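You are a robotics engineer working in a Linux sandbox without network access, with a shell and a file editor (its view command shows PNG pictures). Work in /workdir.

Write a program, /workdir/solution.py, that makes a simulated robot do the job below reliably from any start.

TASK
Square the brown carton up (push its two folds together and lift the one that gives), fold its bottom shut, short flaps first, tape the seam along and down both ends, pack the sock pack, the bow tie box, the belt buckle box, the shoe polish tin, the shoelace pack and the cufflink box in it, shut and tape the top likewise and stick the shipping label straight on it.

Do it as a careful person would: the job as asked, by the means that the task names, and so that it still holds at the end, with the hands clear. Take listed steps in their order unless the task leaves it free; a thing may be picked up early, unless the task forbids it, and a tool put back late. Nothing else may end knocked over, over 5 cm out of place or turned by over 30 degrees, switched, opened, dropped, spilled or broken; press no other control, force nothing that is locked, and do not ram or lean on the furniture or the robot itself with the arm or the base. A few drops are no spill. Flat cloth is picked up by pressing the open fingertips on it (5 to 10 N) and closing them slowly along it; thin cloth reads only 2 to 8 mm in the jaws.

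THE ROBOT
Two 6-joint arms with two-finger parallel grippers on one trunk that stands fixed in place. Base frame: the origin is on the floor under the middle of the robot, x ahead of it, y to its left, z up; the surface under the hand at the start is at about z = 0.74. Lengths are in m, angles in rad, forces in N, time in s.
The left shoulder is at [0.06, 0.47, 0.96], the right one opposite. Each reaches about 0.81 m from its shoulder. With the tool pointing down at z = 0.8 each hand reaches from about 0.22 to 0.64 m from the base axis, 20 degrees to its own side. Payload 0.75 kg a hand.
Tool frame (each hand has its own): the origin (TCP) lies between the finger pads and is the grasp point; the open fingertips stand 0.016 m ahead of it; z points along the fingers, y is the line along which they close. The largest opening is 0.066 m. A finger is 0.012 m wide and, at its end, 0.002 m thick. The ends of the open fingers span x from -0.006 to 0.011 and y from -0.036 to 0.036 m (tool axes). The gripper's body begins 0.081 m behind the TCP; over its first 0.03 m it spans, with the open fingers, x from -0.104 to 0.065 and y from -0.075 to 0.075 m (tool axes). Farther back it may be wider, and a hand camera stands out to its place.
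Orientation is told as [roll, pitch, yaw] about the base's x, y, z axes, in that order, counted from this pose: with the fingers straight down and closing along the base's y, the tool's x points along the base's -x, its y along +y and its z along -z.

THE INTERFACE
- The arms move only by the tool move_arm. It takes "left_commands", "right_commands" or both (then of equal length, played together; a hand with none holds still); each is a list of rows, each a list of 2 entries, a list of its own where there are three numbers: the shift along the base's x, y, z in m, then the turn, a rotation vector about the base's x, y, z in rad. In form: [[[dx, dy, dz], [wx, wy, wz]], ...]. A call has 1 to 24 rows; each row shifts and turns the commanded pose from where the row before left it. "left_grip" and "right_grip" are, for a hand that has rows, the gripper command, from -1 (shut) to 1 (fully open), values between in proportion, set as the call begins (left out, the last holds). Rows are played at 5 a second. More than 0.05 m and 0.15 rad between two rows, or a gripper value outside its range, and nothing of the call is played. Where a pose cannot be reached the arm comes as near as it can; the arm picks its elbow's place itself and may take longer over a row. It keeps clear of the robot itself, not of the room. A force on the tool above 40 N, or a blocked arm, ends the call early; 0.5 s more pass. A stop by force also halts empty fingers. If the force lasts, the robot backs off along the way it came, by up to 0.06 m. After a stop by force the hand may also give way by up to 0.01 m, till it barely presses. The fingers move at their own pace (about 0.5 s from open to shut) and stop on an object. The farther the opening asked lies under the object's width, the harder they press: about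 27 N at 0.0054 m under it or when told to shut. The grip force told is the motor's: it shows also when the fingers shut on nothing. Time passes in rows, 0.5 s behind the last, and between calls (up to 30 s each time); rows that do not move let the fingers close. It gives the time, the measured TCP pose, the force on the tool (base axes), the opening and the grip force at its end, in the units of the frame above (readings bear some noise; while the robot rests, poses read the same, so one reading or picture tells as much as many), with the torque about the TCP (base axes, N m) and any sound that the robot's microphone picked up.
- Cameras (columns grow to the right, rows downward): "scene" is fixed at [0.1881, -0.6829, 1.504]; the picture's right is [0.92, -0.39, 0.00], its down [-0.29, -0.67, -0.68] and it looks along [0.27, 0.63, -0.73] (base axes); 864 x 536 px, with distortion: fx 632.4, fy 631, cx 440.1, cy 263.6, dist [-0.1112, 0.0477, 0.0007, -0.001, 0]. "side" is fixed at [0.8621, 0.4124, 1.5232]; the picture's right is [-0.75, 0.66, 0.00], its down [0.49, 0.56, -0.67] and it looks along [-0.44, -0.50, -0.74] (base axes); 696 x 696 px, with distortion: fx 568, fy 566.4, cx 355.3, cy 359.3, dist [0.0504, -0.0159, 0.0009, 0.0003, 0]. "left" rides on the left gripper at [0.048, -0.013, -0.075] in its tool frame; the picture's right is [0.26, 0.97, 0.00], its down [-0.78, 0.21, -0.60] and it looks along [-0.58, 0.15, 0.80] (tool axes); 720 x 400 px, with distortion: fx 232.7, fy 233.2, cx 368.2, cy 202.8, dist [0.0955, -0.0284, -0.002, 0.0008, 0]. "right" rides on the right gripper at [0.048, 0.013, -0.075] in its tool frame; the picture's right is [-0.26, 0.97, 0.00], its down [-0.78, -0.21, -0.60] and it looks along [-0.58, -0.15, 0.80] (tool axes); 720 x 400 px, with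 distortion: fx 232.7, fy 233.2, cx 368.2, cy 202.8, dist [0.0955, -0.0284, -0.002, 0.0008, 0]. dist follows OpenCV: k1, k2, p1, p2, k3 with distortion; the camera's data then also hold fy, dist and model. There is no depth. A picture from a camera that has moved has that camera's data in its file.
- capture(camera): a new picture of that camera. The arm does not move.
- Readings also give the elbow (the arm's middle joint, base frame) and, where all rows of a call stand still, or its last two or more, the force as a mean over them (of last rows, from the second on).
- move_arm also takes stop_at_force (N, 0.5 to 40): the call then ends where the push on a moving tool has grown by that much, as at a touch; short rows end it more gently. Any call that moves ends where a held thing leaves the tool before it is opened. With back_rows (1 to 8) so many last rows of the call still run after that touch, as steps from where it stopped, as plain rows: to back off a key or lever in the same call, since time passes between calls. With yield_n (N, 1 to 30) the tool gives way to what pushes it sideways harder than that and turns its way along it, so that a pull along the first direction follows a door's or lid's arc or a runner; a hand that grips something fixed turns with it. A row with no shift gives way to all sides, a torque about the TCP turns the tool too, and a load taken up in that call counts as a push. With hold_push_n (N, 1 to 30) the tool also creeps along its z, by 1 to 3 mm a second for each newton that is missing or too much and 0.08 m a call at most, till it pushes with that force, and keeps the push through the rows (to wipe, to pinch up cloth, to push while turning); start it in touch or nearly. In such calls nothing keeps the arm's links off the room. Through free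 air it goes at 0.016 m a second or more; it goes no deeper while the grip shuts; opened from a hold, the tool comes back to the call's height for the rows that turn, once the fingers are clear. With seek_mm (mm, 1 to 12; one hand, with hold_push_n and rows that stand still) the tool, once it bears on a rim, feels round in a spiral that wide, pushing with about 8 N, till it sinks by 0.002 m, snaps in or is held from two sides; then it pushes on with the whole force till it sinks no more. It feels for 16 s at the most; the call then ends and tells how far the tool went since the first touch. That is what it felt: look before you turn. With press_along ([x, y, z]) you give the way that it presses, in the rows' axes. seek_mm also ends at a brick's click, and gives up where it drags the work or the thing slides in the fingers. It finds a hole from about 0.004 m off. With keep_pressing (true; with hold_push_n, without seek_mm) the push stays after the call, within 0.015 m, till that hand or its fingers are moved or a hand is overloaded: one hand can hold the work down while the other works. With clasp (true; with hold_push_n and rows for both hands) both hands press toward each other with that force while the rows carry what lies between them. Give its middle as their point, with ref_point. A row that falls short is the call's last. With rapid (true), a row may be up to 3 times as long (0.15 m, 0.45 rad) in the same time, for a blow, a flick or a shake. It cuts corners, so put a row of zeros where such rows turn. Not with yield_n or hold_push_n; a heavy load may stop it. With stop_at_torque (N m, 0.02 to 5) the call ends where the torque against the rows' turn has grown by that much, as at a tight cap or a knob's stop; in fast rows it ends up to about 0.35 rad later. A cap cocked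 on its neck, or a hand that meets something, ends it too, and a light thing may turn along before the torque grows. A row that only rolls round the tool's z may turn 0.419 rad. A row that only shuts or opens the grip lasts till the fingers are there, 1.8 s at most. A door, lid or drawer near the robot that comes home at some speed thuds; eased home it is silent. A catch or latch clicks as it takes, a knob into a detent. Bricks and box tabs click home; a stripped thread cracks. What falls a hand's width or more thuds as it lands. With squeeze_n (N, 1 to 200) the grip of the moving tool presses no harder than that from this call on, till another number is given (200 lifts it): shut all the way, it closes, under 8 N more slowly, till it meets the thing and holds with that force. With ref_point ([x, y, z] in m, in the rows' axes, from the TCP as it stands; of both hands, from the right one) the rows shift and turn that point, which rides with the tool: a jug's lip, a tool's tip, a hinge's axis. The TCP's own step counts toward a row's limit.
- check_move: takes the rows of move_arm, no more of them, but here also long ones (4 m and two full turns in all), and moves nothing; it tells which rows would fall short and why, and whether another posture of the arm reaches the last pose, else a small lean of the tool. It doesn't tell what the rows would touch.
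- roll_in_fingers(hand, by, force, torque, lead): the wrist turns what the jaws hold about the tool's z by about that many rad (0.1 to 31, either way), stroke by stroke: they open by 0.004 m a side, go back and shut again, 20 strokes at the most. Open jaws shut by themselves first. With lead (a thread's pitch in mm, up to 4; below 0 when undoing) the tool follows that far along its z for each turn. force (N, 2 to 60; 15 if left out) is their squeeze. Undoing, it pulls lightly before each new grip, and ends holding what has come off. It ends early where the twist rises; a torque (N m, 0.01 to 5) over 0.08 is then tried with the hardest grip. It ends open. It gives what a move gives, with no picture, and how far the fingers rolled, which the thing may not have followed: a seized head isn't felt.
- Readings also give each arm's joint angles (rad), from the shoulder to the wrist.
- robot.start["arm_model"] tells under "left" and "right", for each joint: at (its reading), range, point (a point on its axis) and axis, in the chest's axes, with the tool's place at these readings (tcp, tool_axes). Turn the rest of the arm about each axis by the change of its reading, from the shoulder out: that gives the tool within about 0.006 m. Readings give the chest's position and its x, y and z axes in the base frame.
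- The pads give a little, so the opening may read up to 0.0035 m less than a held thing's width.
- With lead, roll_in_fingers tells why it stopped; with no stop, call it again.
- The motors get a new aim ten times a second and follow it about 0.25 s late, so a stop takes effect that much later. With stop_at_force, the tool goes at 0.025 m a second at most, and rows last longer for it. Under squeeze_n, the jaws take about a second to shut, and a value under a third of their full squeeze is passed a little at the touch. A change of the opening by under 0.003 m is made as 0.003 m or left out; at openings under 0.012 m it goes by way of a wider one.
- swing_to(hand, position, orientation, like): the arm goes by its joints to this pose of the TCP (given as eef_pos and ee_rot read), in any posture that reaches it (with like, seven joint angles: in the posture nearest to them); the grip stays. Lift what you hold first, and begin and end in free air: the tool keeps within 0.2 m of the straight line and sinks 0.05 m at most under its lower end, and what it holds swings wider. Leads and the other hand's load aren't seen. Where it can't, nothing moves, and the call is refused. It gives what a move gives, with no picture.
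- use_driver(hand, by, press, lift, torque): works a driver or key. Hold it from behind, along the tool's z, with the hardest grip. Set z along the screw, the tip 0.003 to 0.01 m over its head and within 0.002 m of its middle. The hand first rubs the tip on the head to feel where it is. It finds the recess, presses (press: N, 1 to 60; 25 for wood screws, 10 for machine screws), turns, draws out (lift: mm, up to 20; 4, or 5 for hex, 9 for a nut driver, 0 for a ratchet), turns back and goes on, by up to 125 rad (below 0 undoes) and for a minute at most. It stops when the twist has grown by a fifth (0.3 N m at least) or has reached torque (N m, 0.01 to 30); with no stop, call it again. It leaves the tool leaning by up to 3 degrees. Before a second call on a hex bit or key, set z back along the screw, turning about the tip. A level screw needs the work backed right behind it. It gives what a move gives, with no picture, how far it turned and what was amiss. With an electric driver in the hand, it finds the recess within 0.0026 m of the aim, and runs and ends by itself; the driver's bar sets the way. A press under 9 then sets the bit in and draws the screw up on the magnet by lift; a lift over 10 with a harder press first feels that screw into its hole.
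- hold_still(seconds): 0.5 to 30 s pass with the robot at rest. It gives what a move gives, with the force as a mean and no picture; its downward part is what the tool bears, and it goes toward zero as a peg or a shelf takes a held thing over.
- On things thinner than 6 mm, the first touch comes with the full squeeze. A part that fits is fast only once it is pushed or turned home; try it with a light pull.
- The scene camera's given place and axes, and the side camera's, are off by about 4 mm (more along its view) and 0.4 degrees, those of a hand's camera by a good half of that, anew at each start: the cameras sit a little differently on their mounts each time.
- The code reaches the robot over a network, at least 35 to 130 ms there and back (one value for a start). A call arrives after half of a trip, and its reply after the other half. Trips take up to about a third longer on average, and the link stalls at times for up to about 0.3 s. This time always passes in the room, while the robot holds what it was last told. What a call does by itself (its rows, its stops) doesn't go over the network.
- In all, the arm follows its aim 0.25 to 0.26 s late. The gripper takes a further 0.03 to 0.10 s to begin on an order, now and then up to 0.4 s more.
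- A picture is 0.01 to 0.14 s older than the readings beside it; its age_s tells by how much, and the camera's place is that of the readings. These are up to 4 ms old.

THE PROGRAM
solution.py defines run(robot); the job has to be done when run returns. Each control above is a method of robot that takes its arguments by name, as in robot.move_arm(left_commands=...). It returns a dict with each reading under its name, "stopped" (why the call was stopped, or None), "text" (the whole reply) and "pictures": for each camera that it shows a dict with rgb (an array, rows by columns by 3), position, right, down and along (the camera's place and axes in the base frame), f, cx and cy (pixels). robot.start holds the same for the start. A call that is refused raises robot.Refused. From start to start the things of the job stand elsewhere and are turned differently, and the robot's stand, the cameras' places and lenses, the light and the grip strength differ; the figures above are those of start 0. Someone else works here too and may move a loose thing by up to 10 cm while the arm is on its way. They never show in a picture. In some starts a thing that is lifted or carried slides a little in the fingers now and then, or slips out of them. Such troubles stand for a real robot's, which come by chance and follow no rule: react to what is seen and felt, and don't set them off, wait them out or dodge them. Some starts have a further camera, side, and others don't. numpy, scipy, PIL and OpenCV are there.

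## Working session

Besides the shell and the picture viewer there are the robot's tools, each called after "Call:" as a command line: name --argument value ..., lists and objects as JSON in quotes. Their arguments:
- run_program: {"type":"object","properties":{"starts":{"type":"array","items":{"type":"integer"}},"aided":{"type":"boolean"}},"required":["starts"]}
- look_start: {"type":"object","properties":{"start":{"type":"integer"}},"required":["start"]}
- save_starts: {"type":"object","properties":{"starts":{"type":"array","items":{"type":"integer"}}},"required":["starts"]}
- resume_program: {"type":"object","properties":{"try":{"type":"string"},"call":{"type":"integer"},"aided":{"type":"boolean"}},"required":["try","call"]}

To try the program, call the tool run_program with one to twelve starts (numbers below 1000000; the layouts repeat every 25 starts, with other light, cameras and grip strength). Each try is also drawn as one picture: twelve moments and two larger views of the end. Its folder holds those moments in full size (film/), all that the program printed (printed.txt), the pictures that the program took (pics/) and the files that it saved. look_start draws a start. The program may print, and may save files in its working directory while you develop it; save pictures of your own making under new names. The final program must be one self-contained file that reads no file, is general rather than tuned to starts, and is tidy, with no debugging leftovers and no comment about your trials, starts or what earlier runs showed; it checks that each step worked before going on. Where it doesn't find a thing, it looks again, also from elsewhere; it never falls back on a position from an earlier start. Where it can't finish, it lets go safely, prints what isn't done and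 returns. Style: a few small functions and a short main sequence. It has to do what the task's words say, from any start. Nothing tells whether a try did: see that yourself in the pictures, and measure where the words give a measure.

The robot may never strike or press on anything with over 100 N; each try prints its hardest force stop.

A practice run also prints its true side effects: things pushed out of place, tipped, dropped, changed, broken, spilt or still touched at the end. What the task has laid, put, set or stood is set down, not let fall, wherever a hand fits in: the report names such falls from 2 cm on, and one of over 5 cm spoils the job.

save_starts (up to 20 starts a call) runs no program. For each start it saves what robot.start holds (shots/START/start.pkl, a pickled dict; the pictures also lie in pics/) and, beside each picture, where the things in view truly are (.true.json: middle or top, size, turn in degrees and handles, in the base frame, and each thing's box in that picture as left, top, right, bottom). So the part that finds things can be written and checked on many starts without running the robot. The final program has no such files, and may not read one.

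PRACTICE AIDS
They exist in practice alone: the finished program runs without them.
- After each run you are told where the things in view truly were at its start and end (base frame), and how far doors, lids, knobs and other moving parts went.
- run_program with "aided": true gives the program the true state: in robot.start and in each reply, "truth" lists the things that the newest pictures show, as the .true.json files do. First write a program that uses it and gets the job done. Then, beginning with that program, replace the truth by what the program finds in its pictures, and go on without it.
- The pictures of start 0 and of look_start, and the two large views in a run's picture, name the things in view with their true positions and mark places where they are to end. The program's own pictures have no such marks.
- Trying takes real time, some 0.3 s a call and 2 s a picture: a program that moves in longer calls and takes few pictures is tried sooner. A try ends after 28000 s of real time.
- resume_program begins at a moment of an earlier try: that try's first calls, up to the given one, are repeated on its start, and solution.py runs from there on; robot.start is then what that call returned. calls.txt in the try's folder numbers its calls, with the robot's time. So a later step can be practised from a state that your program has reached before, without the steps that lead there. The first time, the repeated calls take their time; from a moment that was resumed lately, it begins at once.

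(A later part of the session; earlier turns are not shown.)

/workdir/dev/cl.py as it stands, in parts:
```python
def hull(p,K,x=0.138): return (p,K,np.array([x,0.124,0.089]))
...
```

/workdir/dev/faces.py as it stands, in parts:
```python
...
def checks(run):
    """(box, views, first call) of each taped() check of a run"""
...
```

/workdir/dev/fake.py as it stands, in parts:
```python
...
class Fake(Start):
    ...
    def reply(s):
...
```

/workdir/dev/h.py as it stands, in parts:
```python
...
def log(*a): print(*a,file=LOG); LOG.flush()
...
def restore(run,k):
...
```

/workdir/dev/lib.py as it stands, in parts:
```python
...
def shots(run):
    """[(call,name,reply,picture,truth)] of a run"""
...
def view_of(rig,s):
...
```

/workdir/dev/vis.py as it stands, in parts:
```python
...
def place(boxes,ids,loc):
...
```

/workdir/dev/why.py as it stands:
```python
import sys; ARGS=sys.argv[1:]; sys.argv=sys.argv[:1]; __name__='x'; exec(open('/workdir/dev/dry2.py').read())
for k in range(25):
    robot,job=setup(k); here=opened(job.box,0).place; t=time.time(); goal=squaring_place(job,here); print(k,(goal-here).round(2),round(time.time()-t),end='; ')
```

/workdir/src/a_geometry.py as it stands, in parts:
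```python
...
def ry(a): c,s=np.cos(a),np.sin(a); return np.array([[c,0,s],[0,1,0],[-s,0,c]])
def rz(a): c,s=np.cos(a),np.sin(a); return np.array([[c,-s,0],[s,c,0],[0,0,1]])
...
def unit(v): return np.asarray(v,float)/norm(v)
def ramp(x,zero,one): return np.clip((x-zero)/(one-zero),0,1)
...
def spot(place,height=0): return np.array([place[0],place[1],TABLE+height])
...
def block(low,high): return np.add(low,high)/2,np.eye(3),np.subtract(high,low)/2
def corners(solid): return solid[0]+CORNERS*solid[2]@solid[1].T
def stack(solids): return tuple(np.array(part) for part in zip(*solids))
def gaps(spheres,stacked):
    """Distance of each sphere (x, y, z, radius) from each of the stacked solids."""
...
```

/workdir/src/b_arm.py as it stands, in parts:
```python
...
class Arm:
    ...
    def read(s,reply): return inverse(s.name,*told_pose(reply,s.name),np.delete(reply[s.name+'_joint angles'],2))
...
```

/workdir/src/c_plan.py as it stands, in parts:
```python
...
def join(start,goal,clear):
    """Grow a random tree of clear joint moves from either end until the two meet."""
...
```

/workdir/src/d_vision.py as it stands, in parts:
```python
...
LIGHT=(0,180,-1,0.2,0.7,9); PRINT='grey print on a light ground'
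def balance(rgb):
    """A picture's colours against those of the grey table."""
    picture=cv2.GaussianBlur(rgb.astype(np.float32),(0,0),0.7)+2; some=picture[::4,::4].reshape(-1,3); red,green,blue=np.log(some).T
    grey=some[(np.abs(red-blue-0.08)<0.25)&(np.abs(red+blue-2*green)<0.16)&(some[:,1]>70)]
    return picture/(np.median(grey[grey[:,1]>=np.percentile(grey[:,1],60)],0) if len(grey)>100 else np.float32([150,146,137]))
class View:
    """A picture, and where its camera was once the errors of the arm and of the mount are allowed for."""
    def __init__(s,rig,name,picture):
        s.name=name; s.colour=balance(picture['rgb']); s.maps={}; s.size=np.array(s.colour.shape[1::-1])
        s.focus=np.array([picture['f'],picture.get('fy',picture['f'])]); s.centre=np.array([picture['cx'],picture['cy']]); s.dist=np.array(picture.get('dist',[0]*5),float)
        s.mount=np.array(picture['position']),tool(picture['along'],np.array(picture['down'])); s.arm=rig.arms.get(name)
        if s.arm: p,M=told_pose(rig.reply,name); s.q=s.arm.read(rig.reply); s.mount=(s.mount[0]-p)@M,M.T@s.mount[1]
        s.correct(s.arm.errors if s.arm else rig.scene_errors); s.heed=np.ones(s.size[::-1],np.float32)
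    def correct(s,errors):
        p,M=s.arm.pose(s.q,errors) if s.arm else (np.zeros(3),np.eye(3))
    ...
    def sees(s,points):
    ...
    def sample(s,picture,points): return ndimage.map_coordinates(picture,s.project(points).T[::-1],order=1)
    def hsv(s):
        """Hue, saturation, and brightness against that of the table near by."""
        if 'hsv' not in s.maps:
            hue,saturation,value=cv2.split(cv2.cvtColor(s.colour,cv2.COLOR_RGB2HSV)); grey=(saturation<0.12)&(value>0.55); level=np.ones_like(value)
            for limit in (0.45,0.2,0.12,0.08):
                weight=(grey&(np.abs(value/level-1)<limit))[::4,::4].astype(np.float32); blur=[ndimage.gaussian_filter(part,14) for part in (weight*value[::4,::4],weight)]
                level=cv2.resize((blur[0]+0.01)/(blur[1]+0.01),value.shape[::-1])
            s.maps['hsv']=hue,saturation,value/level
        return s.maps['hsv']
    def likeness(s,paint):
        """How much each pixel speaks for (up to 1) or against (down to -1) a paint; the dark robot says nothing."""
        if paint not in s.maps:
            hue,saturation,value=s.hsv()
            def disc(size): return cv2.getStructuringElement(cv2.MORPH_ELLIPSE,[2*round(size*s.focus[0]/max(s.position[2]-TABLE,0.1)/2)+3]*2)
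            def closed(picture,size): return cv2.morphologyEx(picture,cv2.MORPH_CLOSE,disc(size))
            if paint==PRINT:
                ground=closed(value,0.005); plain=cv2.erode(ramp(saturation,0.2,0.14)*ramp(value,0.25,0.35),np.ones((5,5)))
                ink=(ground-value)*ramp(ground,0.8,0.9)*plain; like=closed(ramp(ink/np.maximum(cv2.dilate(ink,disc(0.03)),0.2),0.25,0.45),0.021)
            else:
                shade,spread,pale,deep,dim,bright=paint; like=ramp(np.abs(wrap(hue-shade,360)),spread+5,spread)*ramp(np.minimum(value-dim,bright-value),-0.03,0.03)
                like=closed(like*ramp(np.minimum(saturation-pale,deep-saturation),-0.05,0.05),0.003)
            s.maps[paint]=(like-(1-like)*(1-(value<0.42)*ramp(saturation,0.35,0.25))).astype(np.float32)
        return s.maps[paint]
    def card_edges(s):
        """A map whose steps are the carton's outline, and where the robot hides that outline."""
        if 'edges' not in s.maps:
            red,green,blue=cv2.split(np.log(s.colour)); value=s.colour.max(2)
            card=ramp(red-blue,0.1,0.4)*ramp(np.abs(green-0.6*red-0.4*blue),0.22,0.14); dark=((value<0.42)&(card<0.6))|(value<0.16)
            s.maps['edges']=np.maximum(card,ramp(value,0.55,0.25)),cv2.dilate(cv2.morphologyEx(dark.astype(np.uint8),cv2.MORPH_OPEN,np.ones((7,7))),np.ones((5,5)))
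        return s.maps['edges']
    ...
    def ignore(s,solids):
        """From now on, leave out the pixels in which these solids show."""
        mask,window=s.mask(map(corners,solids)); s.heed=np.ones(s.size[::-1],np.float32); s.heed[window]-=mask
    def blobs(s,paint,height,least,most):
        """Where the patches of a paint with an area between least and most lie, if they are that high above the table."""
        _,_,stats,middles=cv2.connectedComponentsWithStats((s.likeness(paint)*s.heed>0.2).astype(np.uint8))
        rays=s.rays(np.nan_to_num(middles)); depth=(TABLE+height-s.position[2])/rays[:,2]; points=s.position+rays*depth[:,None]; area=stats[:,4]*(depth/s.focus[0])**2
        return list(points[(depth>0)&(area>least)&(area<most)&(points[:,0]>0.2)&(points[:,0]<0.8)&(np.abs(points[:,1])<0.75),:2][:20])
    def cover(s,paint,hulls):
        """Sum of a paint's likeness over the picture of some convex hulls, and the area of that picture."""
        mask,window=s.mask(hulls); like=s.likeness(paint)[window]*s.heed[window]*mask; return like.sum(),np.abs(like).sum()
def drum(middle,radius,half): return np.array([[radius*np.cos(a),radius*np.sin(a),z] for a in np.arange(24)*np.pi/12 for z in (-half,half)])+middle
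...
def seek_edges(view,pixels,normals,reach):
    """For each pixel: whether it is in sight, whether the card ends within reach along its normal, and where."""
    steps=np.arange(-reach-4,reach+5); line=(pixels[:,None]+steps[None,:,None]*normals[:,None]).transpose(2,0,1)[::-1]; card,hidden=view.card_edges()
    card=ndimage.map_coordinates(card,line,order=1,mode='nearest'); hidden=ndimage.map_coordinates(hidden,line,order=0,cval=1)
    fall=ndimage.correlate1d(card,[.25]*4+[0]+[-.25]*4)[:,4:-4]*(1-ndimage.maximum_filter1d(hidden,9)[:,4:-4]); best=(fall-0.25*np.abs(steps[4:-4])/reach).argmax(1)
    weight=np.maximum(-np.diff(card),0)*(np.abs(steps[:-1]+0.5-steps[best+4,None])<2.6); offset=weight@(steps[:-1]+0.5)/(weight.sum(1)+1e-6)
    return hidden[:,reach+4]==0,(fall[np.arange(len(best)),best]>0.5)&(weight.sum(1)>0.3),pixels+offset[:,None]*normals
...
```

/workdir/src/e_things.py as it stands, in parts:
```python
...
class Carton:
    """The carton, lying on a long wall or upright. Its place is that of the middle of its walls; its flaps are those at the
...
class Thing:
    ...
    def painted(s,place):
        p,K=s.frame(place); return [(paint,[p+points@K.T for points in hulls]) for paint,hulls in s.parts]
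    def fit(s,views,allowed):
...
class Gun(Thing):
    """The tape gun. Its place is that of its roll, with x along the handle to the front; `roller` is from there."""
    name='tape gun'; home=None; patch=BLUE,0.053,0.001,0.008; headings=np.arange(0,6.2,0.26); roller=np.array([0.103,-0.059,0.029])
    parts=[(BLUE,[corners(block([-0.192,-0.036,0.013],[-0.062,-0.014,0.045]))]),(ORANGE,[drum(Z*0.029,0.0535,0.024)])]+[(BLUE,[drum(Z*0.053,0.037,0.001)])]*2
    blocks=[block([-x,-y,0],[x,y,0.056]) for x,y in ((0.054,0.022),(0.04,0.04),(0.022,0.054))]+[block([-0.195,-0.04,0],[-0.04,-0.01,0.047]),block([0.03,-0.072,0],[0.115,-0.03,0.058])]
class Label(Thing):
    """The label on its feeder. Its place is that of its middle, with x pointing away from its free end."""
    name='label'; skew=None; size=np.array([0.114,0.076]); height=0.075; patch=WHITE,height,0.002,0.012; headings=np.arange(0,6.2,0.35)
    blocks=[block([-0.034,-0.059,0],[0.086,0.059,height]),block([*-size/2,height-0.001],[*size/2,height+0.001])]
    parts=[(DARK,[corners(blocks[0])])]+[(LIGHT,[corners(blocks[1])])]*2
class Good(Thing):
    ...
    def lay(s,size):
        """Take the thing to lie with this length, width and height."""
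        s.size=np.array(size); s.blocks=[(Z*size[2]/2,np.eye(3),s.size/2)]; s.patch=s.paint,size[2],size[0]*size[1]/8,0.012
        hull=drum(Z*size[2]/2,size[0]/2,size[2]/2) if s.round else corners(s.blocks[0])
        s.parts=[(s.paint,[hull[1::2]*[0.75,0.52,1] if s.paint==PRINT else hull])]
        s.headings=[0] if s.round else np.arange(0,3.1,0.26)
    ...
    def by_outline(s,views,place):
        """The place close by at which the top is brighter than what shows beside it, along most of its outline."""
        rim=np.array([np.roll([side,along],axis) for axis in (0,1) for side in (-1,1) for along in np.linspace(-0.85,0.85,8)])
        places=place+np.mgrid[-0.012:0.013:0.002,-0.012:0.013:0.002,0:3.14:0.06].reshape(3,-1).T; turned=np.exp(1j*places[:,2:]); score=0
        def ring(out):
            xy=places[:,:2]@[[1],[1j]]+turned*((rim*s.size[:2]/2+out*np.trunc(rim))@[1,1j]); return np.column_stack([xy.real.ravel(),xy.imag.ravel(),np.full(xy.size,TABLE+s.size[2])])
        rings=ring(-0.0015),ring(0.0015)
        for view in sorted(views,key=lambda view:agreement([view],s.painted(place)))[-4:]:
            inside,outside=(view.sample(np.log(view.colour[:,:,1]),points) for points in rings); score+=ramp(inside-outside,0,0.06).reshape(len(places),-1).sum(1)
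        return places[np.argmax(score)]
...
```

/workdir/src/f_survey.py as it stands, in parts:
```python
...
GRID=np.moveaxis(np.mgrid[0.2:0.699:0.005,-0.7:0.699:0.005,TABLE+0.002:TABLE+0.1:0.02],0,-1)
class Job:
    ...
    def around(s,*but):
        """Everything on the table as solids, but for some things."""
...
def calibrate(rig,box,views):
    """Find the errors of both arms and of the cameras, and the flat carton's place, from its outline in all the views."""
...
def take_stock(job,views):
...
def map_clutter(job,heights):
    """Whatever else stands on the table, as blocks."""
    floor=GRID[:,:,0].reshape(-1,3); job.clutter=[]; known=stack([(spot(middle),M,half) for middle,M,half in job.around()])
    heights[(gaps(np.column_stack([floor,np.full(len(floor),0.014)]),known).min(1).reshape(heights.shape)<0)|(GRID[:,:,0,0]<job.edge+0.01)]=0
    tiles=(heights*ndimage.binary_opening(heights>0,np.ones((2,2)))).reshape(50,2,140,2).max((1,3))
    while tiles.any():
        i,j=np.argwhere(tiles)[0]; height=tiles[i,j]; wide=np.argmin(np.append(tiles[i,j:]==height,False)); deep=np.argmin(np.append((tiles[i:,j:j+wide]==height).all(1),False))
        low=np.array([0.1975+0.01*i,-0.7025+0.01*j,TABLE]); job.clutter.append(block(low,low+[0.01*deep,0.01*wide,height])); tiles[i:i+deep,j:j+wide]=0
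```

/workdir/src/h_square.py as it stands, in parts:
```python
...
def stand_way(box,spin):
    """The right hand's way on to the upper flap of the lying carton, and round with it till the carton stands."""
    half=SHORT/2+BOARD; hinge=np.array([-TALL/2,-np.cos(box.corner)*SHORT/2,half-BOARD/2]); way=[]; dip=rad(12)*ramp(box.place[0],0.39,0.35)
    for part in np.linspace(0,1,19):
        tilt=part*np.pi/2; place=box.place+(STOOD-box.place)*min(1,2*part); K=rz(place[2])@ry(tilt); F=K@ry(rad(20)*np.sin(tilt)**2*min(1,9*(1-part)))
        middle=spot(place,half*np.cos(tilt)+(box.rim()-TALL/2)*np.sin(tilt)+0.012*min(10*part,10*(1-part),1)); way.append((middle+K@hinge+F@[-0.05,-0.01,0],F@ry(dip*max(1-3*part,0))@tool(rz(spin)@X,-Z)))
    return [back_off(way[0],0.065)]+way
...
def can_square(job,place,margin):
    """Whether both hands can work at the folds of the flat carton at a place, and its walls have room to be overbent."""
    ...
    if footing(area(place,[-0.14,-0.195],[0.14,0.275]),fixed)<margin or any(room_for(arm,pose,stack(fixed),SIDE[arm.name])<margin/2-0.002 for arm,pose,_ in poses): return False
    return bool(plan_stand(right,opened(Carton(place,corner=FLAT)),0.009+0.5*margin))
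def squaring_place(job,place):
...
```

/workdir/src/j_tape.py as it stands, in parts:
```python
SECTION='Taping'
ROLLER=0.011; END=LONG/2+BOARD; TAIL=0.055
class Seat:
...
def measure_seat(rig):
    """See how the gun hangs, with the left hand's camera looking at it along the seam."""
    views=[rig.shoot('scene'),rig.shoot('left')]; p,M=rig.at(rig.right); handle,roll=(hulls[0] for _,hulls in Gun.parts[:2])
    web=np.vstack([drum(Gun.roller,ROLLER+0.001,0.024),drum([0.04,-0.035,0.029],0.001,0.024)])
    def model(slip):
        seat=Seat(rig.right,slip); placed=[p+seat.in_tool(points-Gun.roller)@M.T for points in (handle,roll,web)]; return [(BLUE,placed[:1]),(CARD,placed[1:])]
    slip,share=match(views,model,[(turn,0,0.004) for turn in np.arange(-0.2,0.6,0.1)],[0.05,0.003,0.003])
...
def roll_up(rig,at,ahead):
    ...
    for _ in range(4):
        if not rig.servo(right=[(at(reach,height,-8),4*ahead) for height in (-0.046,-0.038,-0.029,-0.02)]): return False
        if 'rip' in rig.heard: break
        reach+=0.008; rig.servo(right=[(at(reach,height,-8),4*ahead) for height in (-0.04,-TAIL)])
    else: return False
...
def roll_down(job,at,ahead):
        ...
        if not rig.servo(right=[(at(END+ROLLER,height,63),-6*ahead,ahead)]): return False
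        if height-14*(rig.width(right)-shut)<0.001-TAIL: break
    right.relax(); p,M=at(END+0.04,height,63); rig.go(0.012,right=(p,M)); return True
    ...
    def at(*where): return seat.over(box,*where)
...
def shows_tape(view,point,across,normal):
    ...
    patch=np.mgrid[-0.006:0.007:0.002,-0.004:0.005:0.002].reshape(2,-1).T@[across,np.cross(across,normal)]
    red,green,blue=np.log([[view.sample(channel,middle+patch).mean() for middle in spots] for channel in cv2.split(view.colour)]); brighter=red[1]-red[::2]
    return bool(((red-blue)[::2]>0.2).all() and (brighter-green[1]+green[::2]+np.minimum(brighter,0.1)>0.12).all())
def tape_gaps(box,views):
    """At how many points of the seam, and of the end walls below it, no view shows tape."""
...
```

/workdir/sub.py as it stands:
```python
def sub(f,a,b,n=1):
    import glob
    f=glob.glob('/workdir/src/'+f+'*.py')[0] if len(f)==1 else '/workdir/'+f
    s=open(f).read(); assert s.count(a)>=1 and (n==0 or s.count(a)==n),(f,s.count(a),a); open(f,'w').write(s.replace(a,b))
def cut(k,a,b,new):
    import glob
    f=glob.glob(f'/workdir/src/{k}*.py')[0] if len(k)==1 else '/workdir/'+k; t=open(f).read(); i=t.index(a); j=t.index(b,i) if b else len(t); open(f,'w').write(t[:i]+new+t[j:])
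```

```bash
cd /workdir && python3 - <<'E'
exec(open('/workdir/sub.py').read())
sub('h',"; way=[]; dip=rad(12)*ramp(box.place[0],0.39,0.35)","; way=[]")
sub('h',"F@ry(dip*max(1-3*part,0))","F@ry(rad(10)*max(1-3*part,0))")
sub('h',"0.009+0.5*margin","0.005+0.5*margin")
E
python3 dev/why.py
```

```text
0 [0. 0. 0.] 0; 1 [0. 0. 0.] 0; 2 [0. 0. 0.] 0; 3 [0. 0. 0.] 0; 4 [-0.02  0.02  0.35] 0; 5 [0. 0. 0.] 0; 6 [-0.01  0.01 -0.1 ] 0; 7 [0. 0. 0.] 0; 8 [0. 0. 0.] 0; 9 [-0.09  0.13  0.3 ] 3; 10 [0. 0. 0.] 0; 11 [0. 0. 0.] 0; 12 [ 0.02  0.01 -0.05] 3; 13 [-0.01  0.02  0.2 ] 0; 14 [0.  0.  0.1] 0; 15 [0. 0. 0.] 0; 16 [0.   0.02 0.05] 0; 17 [0. 0. 0.] 0; 18 [-0.01  0.    0.1 ] 0; 19 [-0.04  0.05  0.35] 0; 20 [0. 0. 0.] 0; 21 [0. 0. 0.] 0; 22 [0. 0. 0.] 0; 23 [0. 0. 0.] 0; 24 [0. 0. 0.] 0; 
```

```bash
cd /workdir && ./dry 2>&1 | cut -c1-170 | tr '\n' ';'; ./mk
```

```text
0 ok {'aside': 4, 'slidel': 1} 777 13s;1 ok {'slidel': 1} 721 7s;2 ok {'aside': 6, 'slider': 1, 'slidel': 1} 842 15s;3 ok {'aside': 3} 748 10s;4 ok {'aside': 3, 'drag': 2} 789 10s;5 ok {'aside': 4, 'slidel': 1} 784 14s;6 ok {'aside': 2, 'drag': 2} 765 11s;7 ok {'aside': 4} 787 16s;8 ok {'aside': 3} 755 12s;9 1 square the carton: there is no room to put the shoe polish tin aside @square>make_room>clear><genexpr> {'aside': 4} 58 9s;10 ok {'aside': 3, 'slidel': 2} 770 13s;11 ok {'aside': 2, 'slidel': 1} 749 9s;12 ok {'aside': 3, 'drag': 1} 774 16s;13 ok {'aside': 3, 'drag': 1} 780 12s;14 ok {'slidel': 1, 'aside': 2, 'drag': 1} 765 11s;15 ok {'aside': 2} 728 10s;16 ok {'aside': 3, 'drag': 1} 769 10s;17 ok {'aside': 3} 751 10s;18 ok {'aside': 2, 'drag': 1} 747 9s;19 ok {'slidel': 1, 'aside': 4, 'drag': 1} 800 13s;20 ok {'slidel': 1, 'aside': 2} 746 12s;21 ok {'slidel': 1, 'aside': 3} 758 11s;22 ok {'slidel': 1, 'aside':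 3} 767 12s;23 ok {'aside': 3} 756 11s;24 ok {'aside': 2, 'slidel': 1} 748 10s;
```

Call:
run_program --starts '[59,57,52,54,63,51,53,55,56,62,66,69]' --aided true

```text
start 59: the simulator could not run this start; take another

start 57: the simulator could not run this start; take another

start 52: the simulator could not run this start; take another

start 54: the simulator could not run this start; take another

start 63: the simulator could not run this start; take another

start 51: the simulator could not run this start; take another

start 53: the simulator could not run this start; take another

start 55: the simulator could not run this start; take another

start 56: the simulator could not run this start; take another

start 62: the simulator could not run this start; take another

start 66: the simulator could not run this start; take another

start 69: the program ran to its end; ended at 2336 s after 1079 calls; force stops 0; side effects: none; picture: runs/082_start69/film.png
truly, at the start (base frame, m): brown carton middle [0.537, -0.216, 0.742], turned -93.0 degrees; sock pack middle [0.355, 0.02, 0.759], turned -87.0 degrees; brown carton inside top [0.49, -0.214, 0.828], turned -93.0 degrees; bow tie box middle [0.44, 0.02, 0.753], turned -92.0 degrees; belt buckle box middle [0.44, 0.127, 0.752], turned -87.0 degrees; shoe polish tin middle [0.544, 0.137, 0.751], turned -33.0 degrees; shoelace pack middle [0.518, 0.02, 0.75], turned -86.0 degrees; cufflink box middle [0.313, 0.129, 0.755], turned 163.0 degrees; shipping label middle [0.64, 0.075, 0.815], turned -90.0 degrees; small sail middle [0.405, 0.231, 0.779], turned -90.0 degrees; brown carton left bottom flap middle [0.447, -0.176, 0.749], turned to 0.0 degrees (shut 90.0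, open 0.0); brown carton front bottom flap middle [0.441, -0.211, 0.742], turned to 0.0 degrees (shut 90.0, open 0.0); small sail middle [0.405, 0.286, 0.779], turned -90.0 degrees; brown carton left wall middle [0.539, -0.181, 0.749], turned to 2.0 degrees (shut 90.0, open 0.0); brown carton back bottom flap middle [0.432, -0.381, 0.752], turned to 0.0 degrees (shut 90.0, open 0.0); topmast middle [0.54, 0.205, 0.783], turned -70.0 degrees
truly, at the end (base frame, m): brown carton middle [0.436, -0.002, 0.795], turned -35.0 degrees; sock pack middle [0.406, -0.046, 0.766], turned -35.0 degrees; brown carton inside top [0.386, -0.073, 0.748], turned -35.0 degrees; bow tie box middle [0.366, -0.104, 0.76], turned -34.0 degrees; belt buckle box middle [0.408, -0.043, 0.797], turned -25.0 degrees; shoe polish tin middle [0.405, -0.044, 0.82], turned -95.0 degrees; shoelace pack middle [0.368, -0.104, 0.79], turned -34.0 degrees; cufflink box middle [0.365, -0.103, 0.822], turned -123.0 degrees; shipping label middle [0.413, -0.039, 0.85], turned -124.0 degrees; ship cabin middle [0.37, 0.765, 0.759], turned -82.0 degrees; large sail middle [0.405, 0.881, 0.784], turned -90.0 degrees; lifeboat middle [0.355, 0.615, 0.748], turned -100.0 degrees; sail stand middle [0.405, 0.935, 0.775], turned -90.0 degrees
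truly, parts that move: brown carton left bottom flap turns from 90 (shut) to 0 (open) degrees: 0 at the start, 0 to 156.9 on the way, 89.7 at the end; brown carton front bottom flap turns from 90 (shut) to 0 (open) degrees: 0 at the start, -38.7 to 90.7 on the way, 90 at the end; brown carton left wall turns from 90 (shut) to 0 (open) degrees: 2 at the start, 2 to 135 on the way, 90.1 at the end; brown carton back bottom flap turns from 90 (shut) to 0 (open) degrees: 0 at the start, -42.3 to 90.7 on the way, 90 at the end; brown carton right bottom flap turns from 90 (shut) to 0 (open) degrees: -0 at the start, -0 to 163.5 on the way, 89.9 at the end; brown carton back wall turns from 90 (shut) to 0 (open) degrees: 178 at the start, 45 to 178 on the way, 90 at the end; brown carton right wall turns from 90 (shut) to 0 (open) degrees: 2 at the start, 2 to 135 on the way, 90.1 at the end; brown carton back top flap turns from 90 (shut) to 0 (open) degrees: 0 at the start, -37.6 to 90.7 on the way, 90.2 at the end
done 12
```

```bash
cd /workdir; ls -d runs/082*; for d in runs/082*; do echo $d $(ls $d | tr '\n' ' '); done; ./sm 082 2>&1 | tail -30; df -h /workdir | tail -1; free -g | head -2; du -sh runs
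```

```text
runs/082_start51
runs/082_start52
runs/082_start53
runs/082_start54
runs/082_start55
runs/082_start56
runs/082_start57
runs/082_start59
runs/082_start62
runs/082_start63
runs/082_start66
runs/082_start69
runs/082_start51 ck_0.pkl log.txt pics printed.txt shots.pkl solution.py
runs/082_start52 ck_0.pkl log.txt pics printed.txt shots.pkl solution.py
runs/082_start53 ck_0.pkl log.txt pics printed.txt shots.pkl solution.py
runs/082_start54 ck_0.pkl log.txt pics printed.txt shots.pkl solution.py
runs/082_start55 ck_0.pkl log.txt pics printed.txt shots.pkl solution.py
runs/082_start56 ck_0.pkl log.txt pics printed.txt shots.pkl solution.py
runs/082_start57 ck_0.pkl log.txt pics printed.txt shots.pkl solution.py
runs/082_start59 ck_0.pkl log.txt pics printed.txt shots.pkl solution.py
runs/082_start62 ck_0.pkl log.txt pics printed.txt shots.pkl solution.py
runs/082_start63 ck_0.pkl log.txt pics printed.txt shots.pkl solution.py
runs/082_start66 ck_0.pkl log.txt pics printed.txt shots.pkl solution.py
runs/082_start69 calls.txt ck_0.pkl ck_1.pkl ck_10.pkl ck_11.pkl ck_12.pkl ck_13.pkl ck_2.pkl ck_3.pkl ck_4.pkl ck_5.pkl ck_6.pkl ck_7.pkl ck_8.pkl ck_9.pkl film film.png log.txt pics printed.txt shots.pkl solution.py
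== runs/082_start51 G=0.2
 [0@0]
== runs/082_start52 G=0.3
 [0@0]
== runs/082_start53 G=0.2
 [0@0]
== runs/082_start54 G=0.3
 [0@0]
== runs/082_start55 G=0.2
 [0@0]
== runs/082_start56 G=0.2
 [0@0]
== runs/082_start57 G=0.3
 [0@0]
== runs/082_start59 G=0.2
 [0@0]
== runs/082_start62 G=0.2
 [0@0]
== runs/082_start63 G=0.2
 [0@0]
== runs/082_start66 G=0.2
 [0@0]
== runs/082_start69 G=24.2
 [0@0] [1@72] PU PU PU SL SL [2@217] [3@244] [4@279] [5@359] slip378 seat0.26 snap slip464 lost:tape 471 g3 g0 [6@517] [7@556] [8@584] [9@617] [10@757] [11@835] seat0.26 snap snap snap g6 g3 g3 g0 [12@970] ref skew1.41
/dev/vda        252G  3.8G   78G   5% /
               total        used        free      shared  buff/cache   available
Mem:               3           0           3           0           0           3
2.2G	runs
```

```bash
cd /workdir && for k in 51 52 57 66; do tail -n 2 runs/082_start$k/log.txt | cut -c1-160; cat runs/082_start$k/printed.txt | tail -3; ls -la --time-style=full-iso runs/082_start$k | awk '{print $7,$9}' | tr '\n' ' '; echo; done; ls -la --time-style=full-iso runs/082_start69/ck_0.pkl runs/082_start69/ck_1.pkl runs/082_start69/ck_13.pkl | awk '{print $7,$9}'; dmesg 2>/dev/null | tail -5; free -m
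```

```text
72 m l at [0.141 0.757 1.027] err [-1 -2  1] rot [ 7 -7 -1] push [0. 0. 0.] w 0.066 q [-1.31 -0.61  2.36  0.02  0.7  -0.02] F [2.6, 5.1, 3.4]
## 72 tape gun True 0.48 5.4s [ 0.572 -0.469  0.188] ERR [-1 -6] 1
  02:03:13.758617629 . 02:03:39.218618703 .. 02:04:29.734620833 .link 02:03:09.828308364 ck_0.pkl 02:04:50.522621710 log.txt 02:04:27.901465226 pics 02:03:09.190064827 printed.txt 02:04:27.946620758 shots.pkl 02:03:08.876858443 solution.py 
49 m l at [0.512 0.184 0.996] err [-2  4 -3] rot [8 6 3] push [0. 0. 0.] w 0.066 q [ 0.51  0.47  1.15  0.15  1.31 -0.23] F [7.4, -2.9, -0.2]
50 capture left
  02:03:43.962618903 . 02:03:39.218618703 .. 02:05:01.058622155 .link 02:03:40.264210123 ck_0.pkl 02:05:16.466622804 log.txt 02:05:00.974622151 pics 02:03:39.538341094 printed.txt 02:05:27.426623267 shots.pkl 02:03:39.224603130 solution.py 
56 m l at [0.505 0.215 0.981] err [-1  1 -2] rot [13  6 -4] push [0. 0. 0.] w 0.0661 q [ 0.72  0.56  1.09 -0.52  1.51 -0.79] F [-4.7, 3.9, 1.0]
57 capture left
  02:03:41.930618817 . 02:03:39.218618703 .. 02:05:03.742622268 .link 02:03:37.805811025 ck_0.pkl 02:05:36.374623644 log.txt 02:05:01.058622155 pics 02:03:37.181935479 printed.txt 02:05:47.038624094 shots.pkl 02:03:36.851149622 solution.py 
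71 m l at [0.14  0.769 1.037] err [ 0 -1  0] rot [ 4  0 -2] push [0. 0. 0.] w 0.0659 q [-1.3  -0.61  2.36  0.    0.7  -0.  ] F [1.1, 5.7, 3.7]
## 71 tape gun True 0.47 5.7s [ 0.509 -0.514 -0.171] ERR [-6 -2] 0
  02:03:13.102617601 . 02:03:39.218618703 .. 02:04:31.512509759 .link 02:03:09.207379210 ck_0.pkl 02:04:54.690621886 log.txt 02:04:29.698351811 pics 02:03:08.222133965 printed.txt 02:04:29.746620834 shots.pkl 02:03:07.868638522 solution.py 
02:03:23.793867733 runs/082_start69/ck_0.pkl
02:15:58.890649901 runs/082_start69/ck_1.pkl
02:36:52.066702758 runs/082_start69/ck_13.pkl
               total        used        free      shared  buff/cache   available
Mem:            3984         376        3574          13         260        3608
Swap:              0           0           0
```

```bash
cd /workdir && cat > dev/mem.py <<'E'
import resource,sys
exec(open('/workdir/dev/lib.py').read())
def rss(t): print(t,resource.getrusage(0).ru_maxrss//1024,'MB',round(time.process_time()),'s',flush=True)
rss('import'); run=sys.argv[1]; job=restore(run,1); n=COUNT[0]; old=[(t.name,t.place) for t in (job.gun,job.label,*job.goods)]; nc=len(job.clutter); S=[s for s in shots(run) if s[0]<=n]
views=[view_of(job.rig,s) for s in S[1:]]; rss(f'{len(views)} views'); b=Carton(job.box.place+[0.005,0,0],corner=FLAT); print(calibrate(job.rig,b,views[:15]),b.place-job.box.place); rss('cal')
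job.clutter=[]; take_stock(job,views); rss('stock'); print([((t.place-o[1])*[1000,1000,57]).round(1).tolist() for t,o in zip((job.gun,job.label,*job.goods),old)],nc,len(job.clutter))
E
python3 dev/mem.py 082_start69
```

```text
import 97 MB 1 s
29 views 270 MB 4 s
True [-0. -0. -0.]
cal 309 MB 17 s
stock 813 MB 37 s
[[0.0, -0.2, -0.1], [0.1, -0.1, -0.5], [0.1, -0.2, -0.1], [-0.2, -0.1, 0.2], [0.3, -0.2, -0.6], [-0.1, -0.0, -0.1], [0.1, 0.1, -0.1], [0.0, -0.3, -0.1]] 136 132
```

```bash
cd /workdir && python3 - <<'E'
exec(open('/workdir/sub.py').read())
cut('d',"def balance","class View",'''def table_grey(rgb):
    """The colour that the grey table has in a picture."""
    some=cv2.GaussianBlur(rgb,(0,0),0.7)[::4,::4].reshape(-1,3)+2.; red,green,blue=np.log(some).T
    grey=some[(np.abs(red-blue-0.08)<0.25)&(np.abs(red+blue-2*green)<0.16)&(some[:,1]>70)]
    return np.float32(np.median(grey[grey[:,1]>=np.percentile(grey[:,1],60)],0) if len(grey)>100 else [150,146,137])
''')
sub('d',"s.name=name; s.colour=balance(picture['rgb']); s.maps={}; s.size=np.array(s.colour.shape[1::-1])","s.name=name; s.rgb=picture['rgb']; s.grey=table_grey(s.rgb); s.size=np.array(s.rgb.shape[1::-1]); s.maps={}")
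sub('d',"s.heed=np.ones(s.size[::-1],np.float32)\n    def correct","s.ignore([])\n    def correct")
sub('d',"    def hsv(s):","""    def colour(s): return (cv2.GaussianBlur(s.rgb.astype(np.float32),(0,0),0.7)+2)/s.grey
    def hsv(s):""")
cut('d',"        if 'hsv' not in s.maps:","    def likeness","""        hue,saturation,value=cv2.split(cv2.cvtColor(s.colour(),cv2.COLOR_RGB2HSV)); grey=((saturation<0.12)&(value>0.55))[::4,::4]; coarse=value[::4,::4]; level=1
        for limit in (0.45,0.2,0.12,0.08):
            weight=np.float32(grey&(np.abs(coarse/level-1)<limit)); level=(ndimage.gaussian_filter(weight*coarse,14)+0.01)/(ndimage.gaussian_filter(weight,14)+0.01)
        return hue,saturation,value/cv2.resize(level,value.shape[::-1])
""")
sub('d',"speaks for (up to 1) or against (down to -1) a paint","speaks for (up to 100) or against (down to -100) a paint")
sub('d',"s.maps[paint]=(like-(1-like)*(1-(value<0.42)*ramp(saturation,0.35,0.25))).astype(np.float32)","s.maps=dict(list(s.maps.items())[-1:]); s.maps[paint]=np.int8(100*(like-(1-like)*(1-(value<0.42)*ramp(saturation,0.35,0.25))))")
sub('d',"red,green,blue=cv2.split(np.log(s.colour)); value=s.colour.max(2)","colour=s.colour(); red,green,blue=cv2.split(np.log(colour)); value=colour.max(2)")
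sub('d',"s.maps['edges']=np.maximum(card,ramp(value,0.55,0.25)),","s.maps['edges']=np.uint8(255*np.maximum(card,ramp(value,0.55,0.25))),")
sub('d',"card=ndimage.map_coordinates(card,line,order=1,mode='nearest');","card=ndimage.map_coordinates(card,line,float,order=1,mode='nearest')/255;")
sub('d',"s.heed=np.ones(s.size[::-1],np.float32); s.heed[window]-=mask","s.heed=np.ones(s.size[::-1],bool); s.heed[window]=mask<0.5")
sub('d',"(s.likeness(paint)*s.heed>0.2)","(s.likeness(paint)*s.heed>20)")
sub('d',"return like.sum(),np.abs(like).sum()","return like.sum()/100,np.abs(like).sum()/100")
sub('e',"inside,outside=(view.sample(np.log(view.colour[:,:,1]),points)","inside,outside=(view.sample(np.log(view.colour()[:,:,1]),points)")
sub('j',"cv2.split(view.colour)","cv2.split(view.rgb+np.float32(2))")
sub('j',"((red-blue)[::2]>0.2).all()","((red-blue)[::2]>0.2+np.log(view.grey[0]/view.grey[2])).all()")
sub('f',"""known=stack([(spot(middle),M,half) for middle,M,half in job.around()])
    heights[(gaps(np.column_stack([floor,np.full(len(floor),0.014)]),known).min(1).reshape(heights.shape)<0)|(GRID[:,:,0,0]<job.edge+0.01)]=0""","""heights[GRID[:,:,0,0]<job.edge+0.01]=0
    for middle,M,half in job.around(): heights[gaps(np.column_stack([floor,np.full(len(floor),0.014)]),stack([(spot(middle),M,half)])).reshape(heights.shape)<0]=0""")
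E
python3 dev/mem.py 082_start69; python3 - <<'E'
import sys
exec(open('/workdir/dev/faces.py').read().split("if __name__")[0])
for run in ('081_start26','081_start36','078_start0','082_start69'):
    print(run,[tape_gaps(b,v()) for b,v,*_ in checks(run)[:4]],time.process_time())
E
grep -n -E "^(46[0-9]|47[0-9]|37[5-9]) |!! (46|47|37)|## (46|47)" runs/082_start69/log.txt | cut -c1-210
```

```text
import 97 MB 1 s
29 views 138 MB 1 s
True [ 0. -0. -0.]
cal 175 MB 14 s
stock 207 MB 41 s
[[0.1, -0.1, -0.0], [0.2, -0.0, -0.3], [0.1, -0.0, 0.1], [-0.1, -0.1, 0.3], [0.2, -0.1, 0.2], [-0.0, 0.1, 0.3], [0.1, 0.0, -0.1], [0.2, -0.1, 0.8]] 136 133
081_start26 [0, 0, 0, 0] 1.841775596
081_start36 [0, 2, 0, 0] 2.87570279
078_start0 [16, 14, 3] 4.442334874
082_start69 [0, 0] 4.990838209
491:375 capture scene
493:376 m r at [ 0.44  -0.613  0.766] err [-1 -1  0] rot [-2 -7 -1] push [0. 0. 0.] w 0.0527 q [-0.53  0.45  2.3   1.9   0.38  0.64] F [-6.1, 2.9, 3.9]
494:377 m r at [ 0.441 -0.613  0.765] err [ 0 -1 -1] rot [-1  1 -4] push [0. 0. 0.] w 0.0218 q [-0.53  0.45  2.29  1.89  0.37  0.66] F [-6.2, 1.7, 3.5]
495:378 m r at [ 0.441 -0.613  0.852] err [0 0 0] rot [0 0 0] push [0. 0. 0.] w 0.0 q [-0.64  0.28  2.44  2.08  0.72  0.43] F [1.1, 1.2, 0.0]
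496:   !! 378 ['stopped in row 7 (right hand): the held thing left the tool; the commanded pose is now the measured one']
497:379 m r at [ 0.442 -0.612  0.855] err [1 0 3] rot [  2 -15   3] push [0. 0. 0.] w 0.0534 q [-0.64  0.27  2.44  2.08  0.74  0.43] F [3.1, -1.8, -5.9]
604:460 m l at [0.141 0.758 1.025] err [ 0 -3 -2] rot [9 1 2] push [0. 0. 0.] w 0.0 q [-1.29 -0.61  2.37 -0.02  0.69  0.02] F [0.8, 4.9, 4.2]
605:461 m r at [ 0.22  -0.246  1.008] err [ -1  47 -86] rot [-699 -459  783] push [0. 0. 0.] w 0.0228 q [0.93 0.05 1.78 0.01 1.79 0.59] F [5.4, 7.9, -3.8]
606:462 m r at [ 0.217 -0.293  1.093] err [-3  0 -1] rot [-1 -1  5] push [0. 0. 0.] w 0.0224 q [ 0.21 -0.26  2.06  0.81  1.86  0.52] F [7.7, 3.0, -2.5]
607:463 m r at [ 0.459 -0.575  0.886] err [18 38 30] rot [ -34 -105  180] push [0. 0. 0.] w 0.0221 q [-0.59  0.24  2.43  1.99  0.86  0.42] F [0.4, -0.9, 1.4]
608:464 m r at [ 0.441 -0.611  0.859] err [0 0 0] rot [0 0 0] push [0. 0. 0.] w 0.0 q [-0.65  0.27  2.46  2.09  0.78  0.41] F [-0.5, 0.2, 1.0]
609:   !! 464 ['stopped in row 2 (right hand): the held thing left the tool; the commanded pose is now the measured one']
610:465 s r at [ 0.443 -0.612  0.86 ] err [2 1 4] rot [  3 -12   5] push [0. 0. 0.] w 0.0 q [-0.65  0.27  2.45  2.08  0.77  0.43] F [-4.3, 4.5, 1.9]
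611:466 m r at [ 0.443 -0.612  0.774] err [2 0 4] rot [ -1 -15  -3] push [0. 0. 0.] w 0.0 q [-0.53  0.43  2.3   1.91  0.39  0.64] F [-6.7, 2.1, 3.3]
612:467 m r at [ 0.441 -0.612  0.764] err [0 1 0] rot [ 3 -3  3] push [0. 0. 0.] w 0.0 q [-0.53  0.46  2.29  1.89  0.38  0.65] F [-6.8, 2.4, 3.6]
613:468 m r at [ 0.441 -0.611  0.764] err [0 1 0] rot [3 1 3] push [0. 0. 0.] w 0.0527 q [-0.53  0.46  2.29  1.88  0.38  0.66] F [0.3, -0.5, 1.6]
614:469 m r at [ 0.439 -0.611  0.828] err [-2  1  2] rot [ 1 -6  0] push [0. 0. 0.] w 0.0527 q [-0.62  0.32  2.42  2.05  0.64  0.46] F [5.8, -3.3, -6.1]
615:470 capture right
616:471 capture scene
617:## 471 tape gun False 0.28 0.4s [ 0.523 -0.578  0.115] ERR [-32  36] -13
618:472 m r at [ 0.449 -0.484  0.874] err [0 1 3] rot [ 6 -8 -3] push [0. 0. 0.] w 0.0527 q [-0.38  0.17  2.34  1.43  0.72  0.82] F [-0.3, 0.5, -6.2]
619:473 m r at [ 0.521 -0.545  0.983] err [-2  0  1] rot [3 2 3] push [0. 0. 0.] w 0.0527 q [-0.08  0.53  1.08 -0.19  1.71  0.17] F [-13.2, 1.5, -4.2]
620:474 capture right
621:475 m r at [ 0.459 -0.635  0.972] err [-1  1  1] rot [ 6  4 -5] push [0. 0. 0.] w 0.0527 q [-0.58  0.31  1.51  0.42  1.43  0.72] F [10.0, -6.7, -0.3]
622:476 capture right
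623:## 476 tape gun True 0.33 0.7s [ 0.544 -0.602  0.358] ERR [-7  2] 0
624:477 m r at [ 0.472 -0.654  0.826] err [-2  1  0] rot [11  6 -3] push [0. 0. 0.] w 0.0527 q [-0.73  0.47  2.09  1.48  0.76  0.8 ] F [0.7, -1.2, 3.6]
625:478 capture right
626:479 capture scene
627:## 479 tape gun True 0.42 0.4s [ 0.543 -0.602  0.369] ERR [-7  1] 1
```

```bash
cd /workdir && python3 - <<'E'
exec(open('/workdir/sub.py').read())
sub('d','def cover(s,paint,hulls):','def cover(s,paint,hulls,weight=1):')
sub('d','return like.sum()/100,np.abs(like).sum()/100','return weight*like.sum()/100,weight*np.abs(like).sum()/100')
sub('d','"""Sum of a paint\'s likeness over the picture of some convex hulls, and the area of that picture."""','"""Sum of a paint\'s likeness over the picture of some convex hulls, and the area of that picture; a weight of -1 cuts a hole."""')
sub('e',"return [(paint,[p+points@K.T for points in hulls]) for paint,hulls in s.parts]","return [(paint,[p+points@K.T],weight) for paint,points,weight in s.parts]")
cut('e',"    parts=[(BLUE,[corners(block([-0.192","    blocks=[block([-x,-y,0]","""    handle=corners(block([-0.192,-0.036,0.013],[-0.062,-0.014,0.045])); roll=drum(Z*0.029,0.0535,0.024); hub=drum(Z*0.053,0.037,0.001)
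    parts=[(BLUE,handle,1),(ORANGE,roll,1),(ORANGE,hub,-1),(BLUE,hub,1)]
""")
sub('e',"parts=[(DARK,[corners(blocks[0])])]+[(LIGHT,[corners(blocks[1])])]*2","parts=[(DARK,corners(blocks[0]),1),(DARK,corners(blocks[1]),-1),(LIGHT,corners(blocks[1]),1)]")
sub('e',"s.parts=[(s.paint,[hull[1::2]*[0.75,0.52,1] if s.paint==PRINT else hull])]","s.parts=[(s.paint,hull[1::2]*[0.75,0.52,1] if s.paint==PRINT else hull,1)]")
sub('j',"; handle,roll=(hulls[0] for _,hulls in Gun.parts[:2])","")
sub('j',"for points in (handle,roll,web)","for points in (Gun.handle,Gun.roll,web)")
E
python3 dev/mem.py 082_start69; grep -E "^## 7[12] " /tmp/off/log.txt | cut -c1-100; python3 dev/wall.py 082_start69 | cut -c1-400;  python3 dev/faces.py 082_start69:0:-1:1 082_start69:1:-1:1
```

```text
import 97 MB 1 s
29 views 137 MB 1 s
True [ 0. -0. -0.]
cal 174 MB 14 s
stock 208 MB 41 s
[[-0.0, 0.1, 0.1], [1.0, -0.1, -0.6], [0.1, -0.0, 0.1], [-0.1, -0.1, 0.3], [0.2, -0.1, 0.2], [-0.0, 0.1, 0.3], [0.1, 0.0, -0.1], [0.2, -0.1, 0.8]] 136 133
## 72 cal True 0.95 13s n=15 [ 0.53  -0.299 -0.052] ERR [-2  2  0] 0.0 
## 72 tape gun True 0.79 6.5s [ 0.525 -0.579  0.103] ERR [-4  2] 1
## 72 label True 0.78 5.8s [0.636 0.077 0.   ] ERR [-4  2] 0
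## 72 bow tie box True 0.78 1.8s [0.437 0.023 1.544] ERR [-3  3] 0
## 72 sock pack True 0.80 1.9s [0.352 0.022 1.618] ERR [-3  2] -0
## 72 shoelace pack True 0.77 1.9s [0.516 0.022 1.66 ] ERR [-2  2] 1
## 72 belt buckle box True 0.64 3.0s [0.437 0.128 1.595] ERR [-3  1] -2
## 72 cufflink box True 0.80 1.9s [0.31  0.131 2.85 ] ERR [-3  2] 0
## 72 shoe polish tin True 0.69 1.8s [0.542 0.138 0.05 ] ERR [-2  1] 0
69 399 0 0 0 0 6| 13| 13^R 13^ 13^R 13^ 13^R 13^ 10^ 0^ 0 0 _R __R _R _R _R __R _R _R| _R __R _R __R| 3 0 0v 13vR 13 17 17R 17v 13
69 860 0 0 0 0 6R| 10| 13^RS 13^ 13^R 13^ 13^R 13^ 13^ 0^ 0 0 _R __R _R _R _R __R _R _R| _R __R _R __R| 0 0 0v 10R 13v 13v 13 13R 13vRS 13
```

View /workdir/runs/082_start69/film.png

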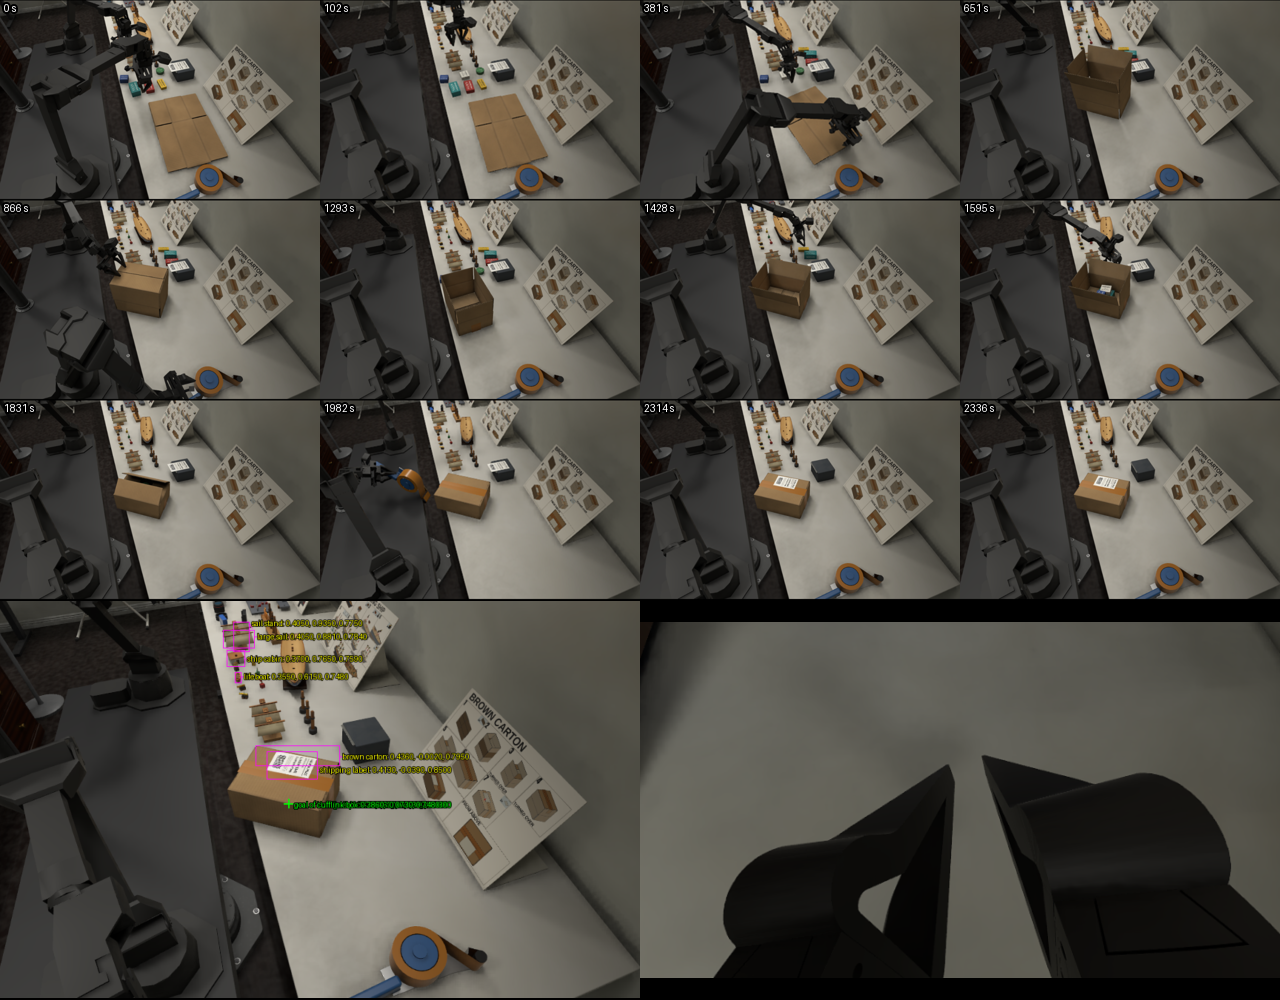

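```bash
cd /workdir && cat > dev/tails.py <<'E'
import sys
exec(open('/workdir/dev/faces.py').read().split("if __name__")[0])
for d in sorted(glob.glob(f'/workdir/runs/{sys.argv[1]}*')):
    run=d.split('/')[-1]
    try: C=checks(run)
    except Exception: continue
    out=[]
    for box,views,*_ in C:
        if box.sealed: continue
        views=views(); K=rz(box.place[2])
        for end in (-1,1):
            L=[]
            for v in views:
                if unit(v.position-box.at(Y*end*END)[0])@(K@Y*end)<0.3: continue
                D=np.arange(-0.01,0.09,0.001); prof=[]
                for x in (0,0.05,-0.05):
                    P=np.array([[box.at(np.array([x+dx,end*END,-z]))[0] for dx in (-0.008,-0.004,0,0.004,0.008)] for z in D]).reshape(-1,3)
                    if not v.sees(P).all(): break
                    prof.append(np.log(np.stack([v.sample(v.rgb[:,:,c]+np.float32(2),P).reshape(-1,5).mean(1) for c in range(3)],1)))
                else:
                    dd=prof[0]-(prof[1]+prof[2])/2; f=ndimage.uniform_filter1d(dd[:,0]-dd[:,1]+np.minimum(dd[:,0],0.1),3)
                    if f[25:45].mean()>0.12: L.append(D[30+np.argmax(f[30:]<f[25:45].mean()/2)])
            out.append(f'{1000*np.median(L):.0f}' if L else '?')
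    print(run,' '.join(out))
E
python3 dev/tails.py 081; python3 dev/tails.py 082_start69; rm -rf runs/082_start5* runs/082_start6[236]; python3 dev/dry2.py 0 7; ./mk
```

```text
081_start26 64 69 63 67 66 70 66 67 66 67 67 67 68 67 68 67 66 67 65 69 68 67 68 68
081_start36 64 57
081_start38 61 62
081_start44 57 67
082_start69 62 66
0 ok {'slidel': 1, 'aside': 4} 777 16s
7 ok {'aside': 4} 787 15s
```

```bash
cd /workdir && python3 - <<'E'
exec(open('/workdir/sub.py').read())
sub('j',"TAIL=0.055","TAIL=0.051"); sub('j',"(-0.046,-0.038,-0.029,-0.02)","np.linspace(-TAIL,-0.02,5)[1:]"); sub('j',"height-14*(","height-17*("); sub('j',"(-0.04,-TAIL)","(-0.035,-TAIL)")
E
python3 dev/dry2.py 0; ./mk; (while true; do free -m | awk '/Mem/{print $3}' >> /tmp/mem.txt; sleep 20; done) > /dev/null 2>&1 &
sleep 1; echo ok
```

```text
0 ok {'aside': 4, 'slidel': 1} 777 15s
ok
```

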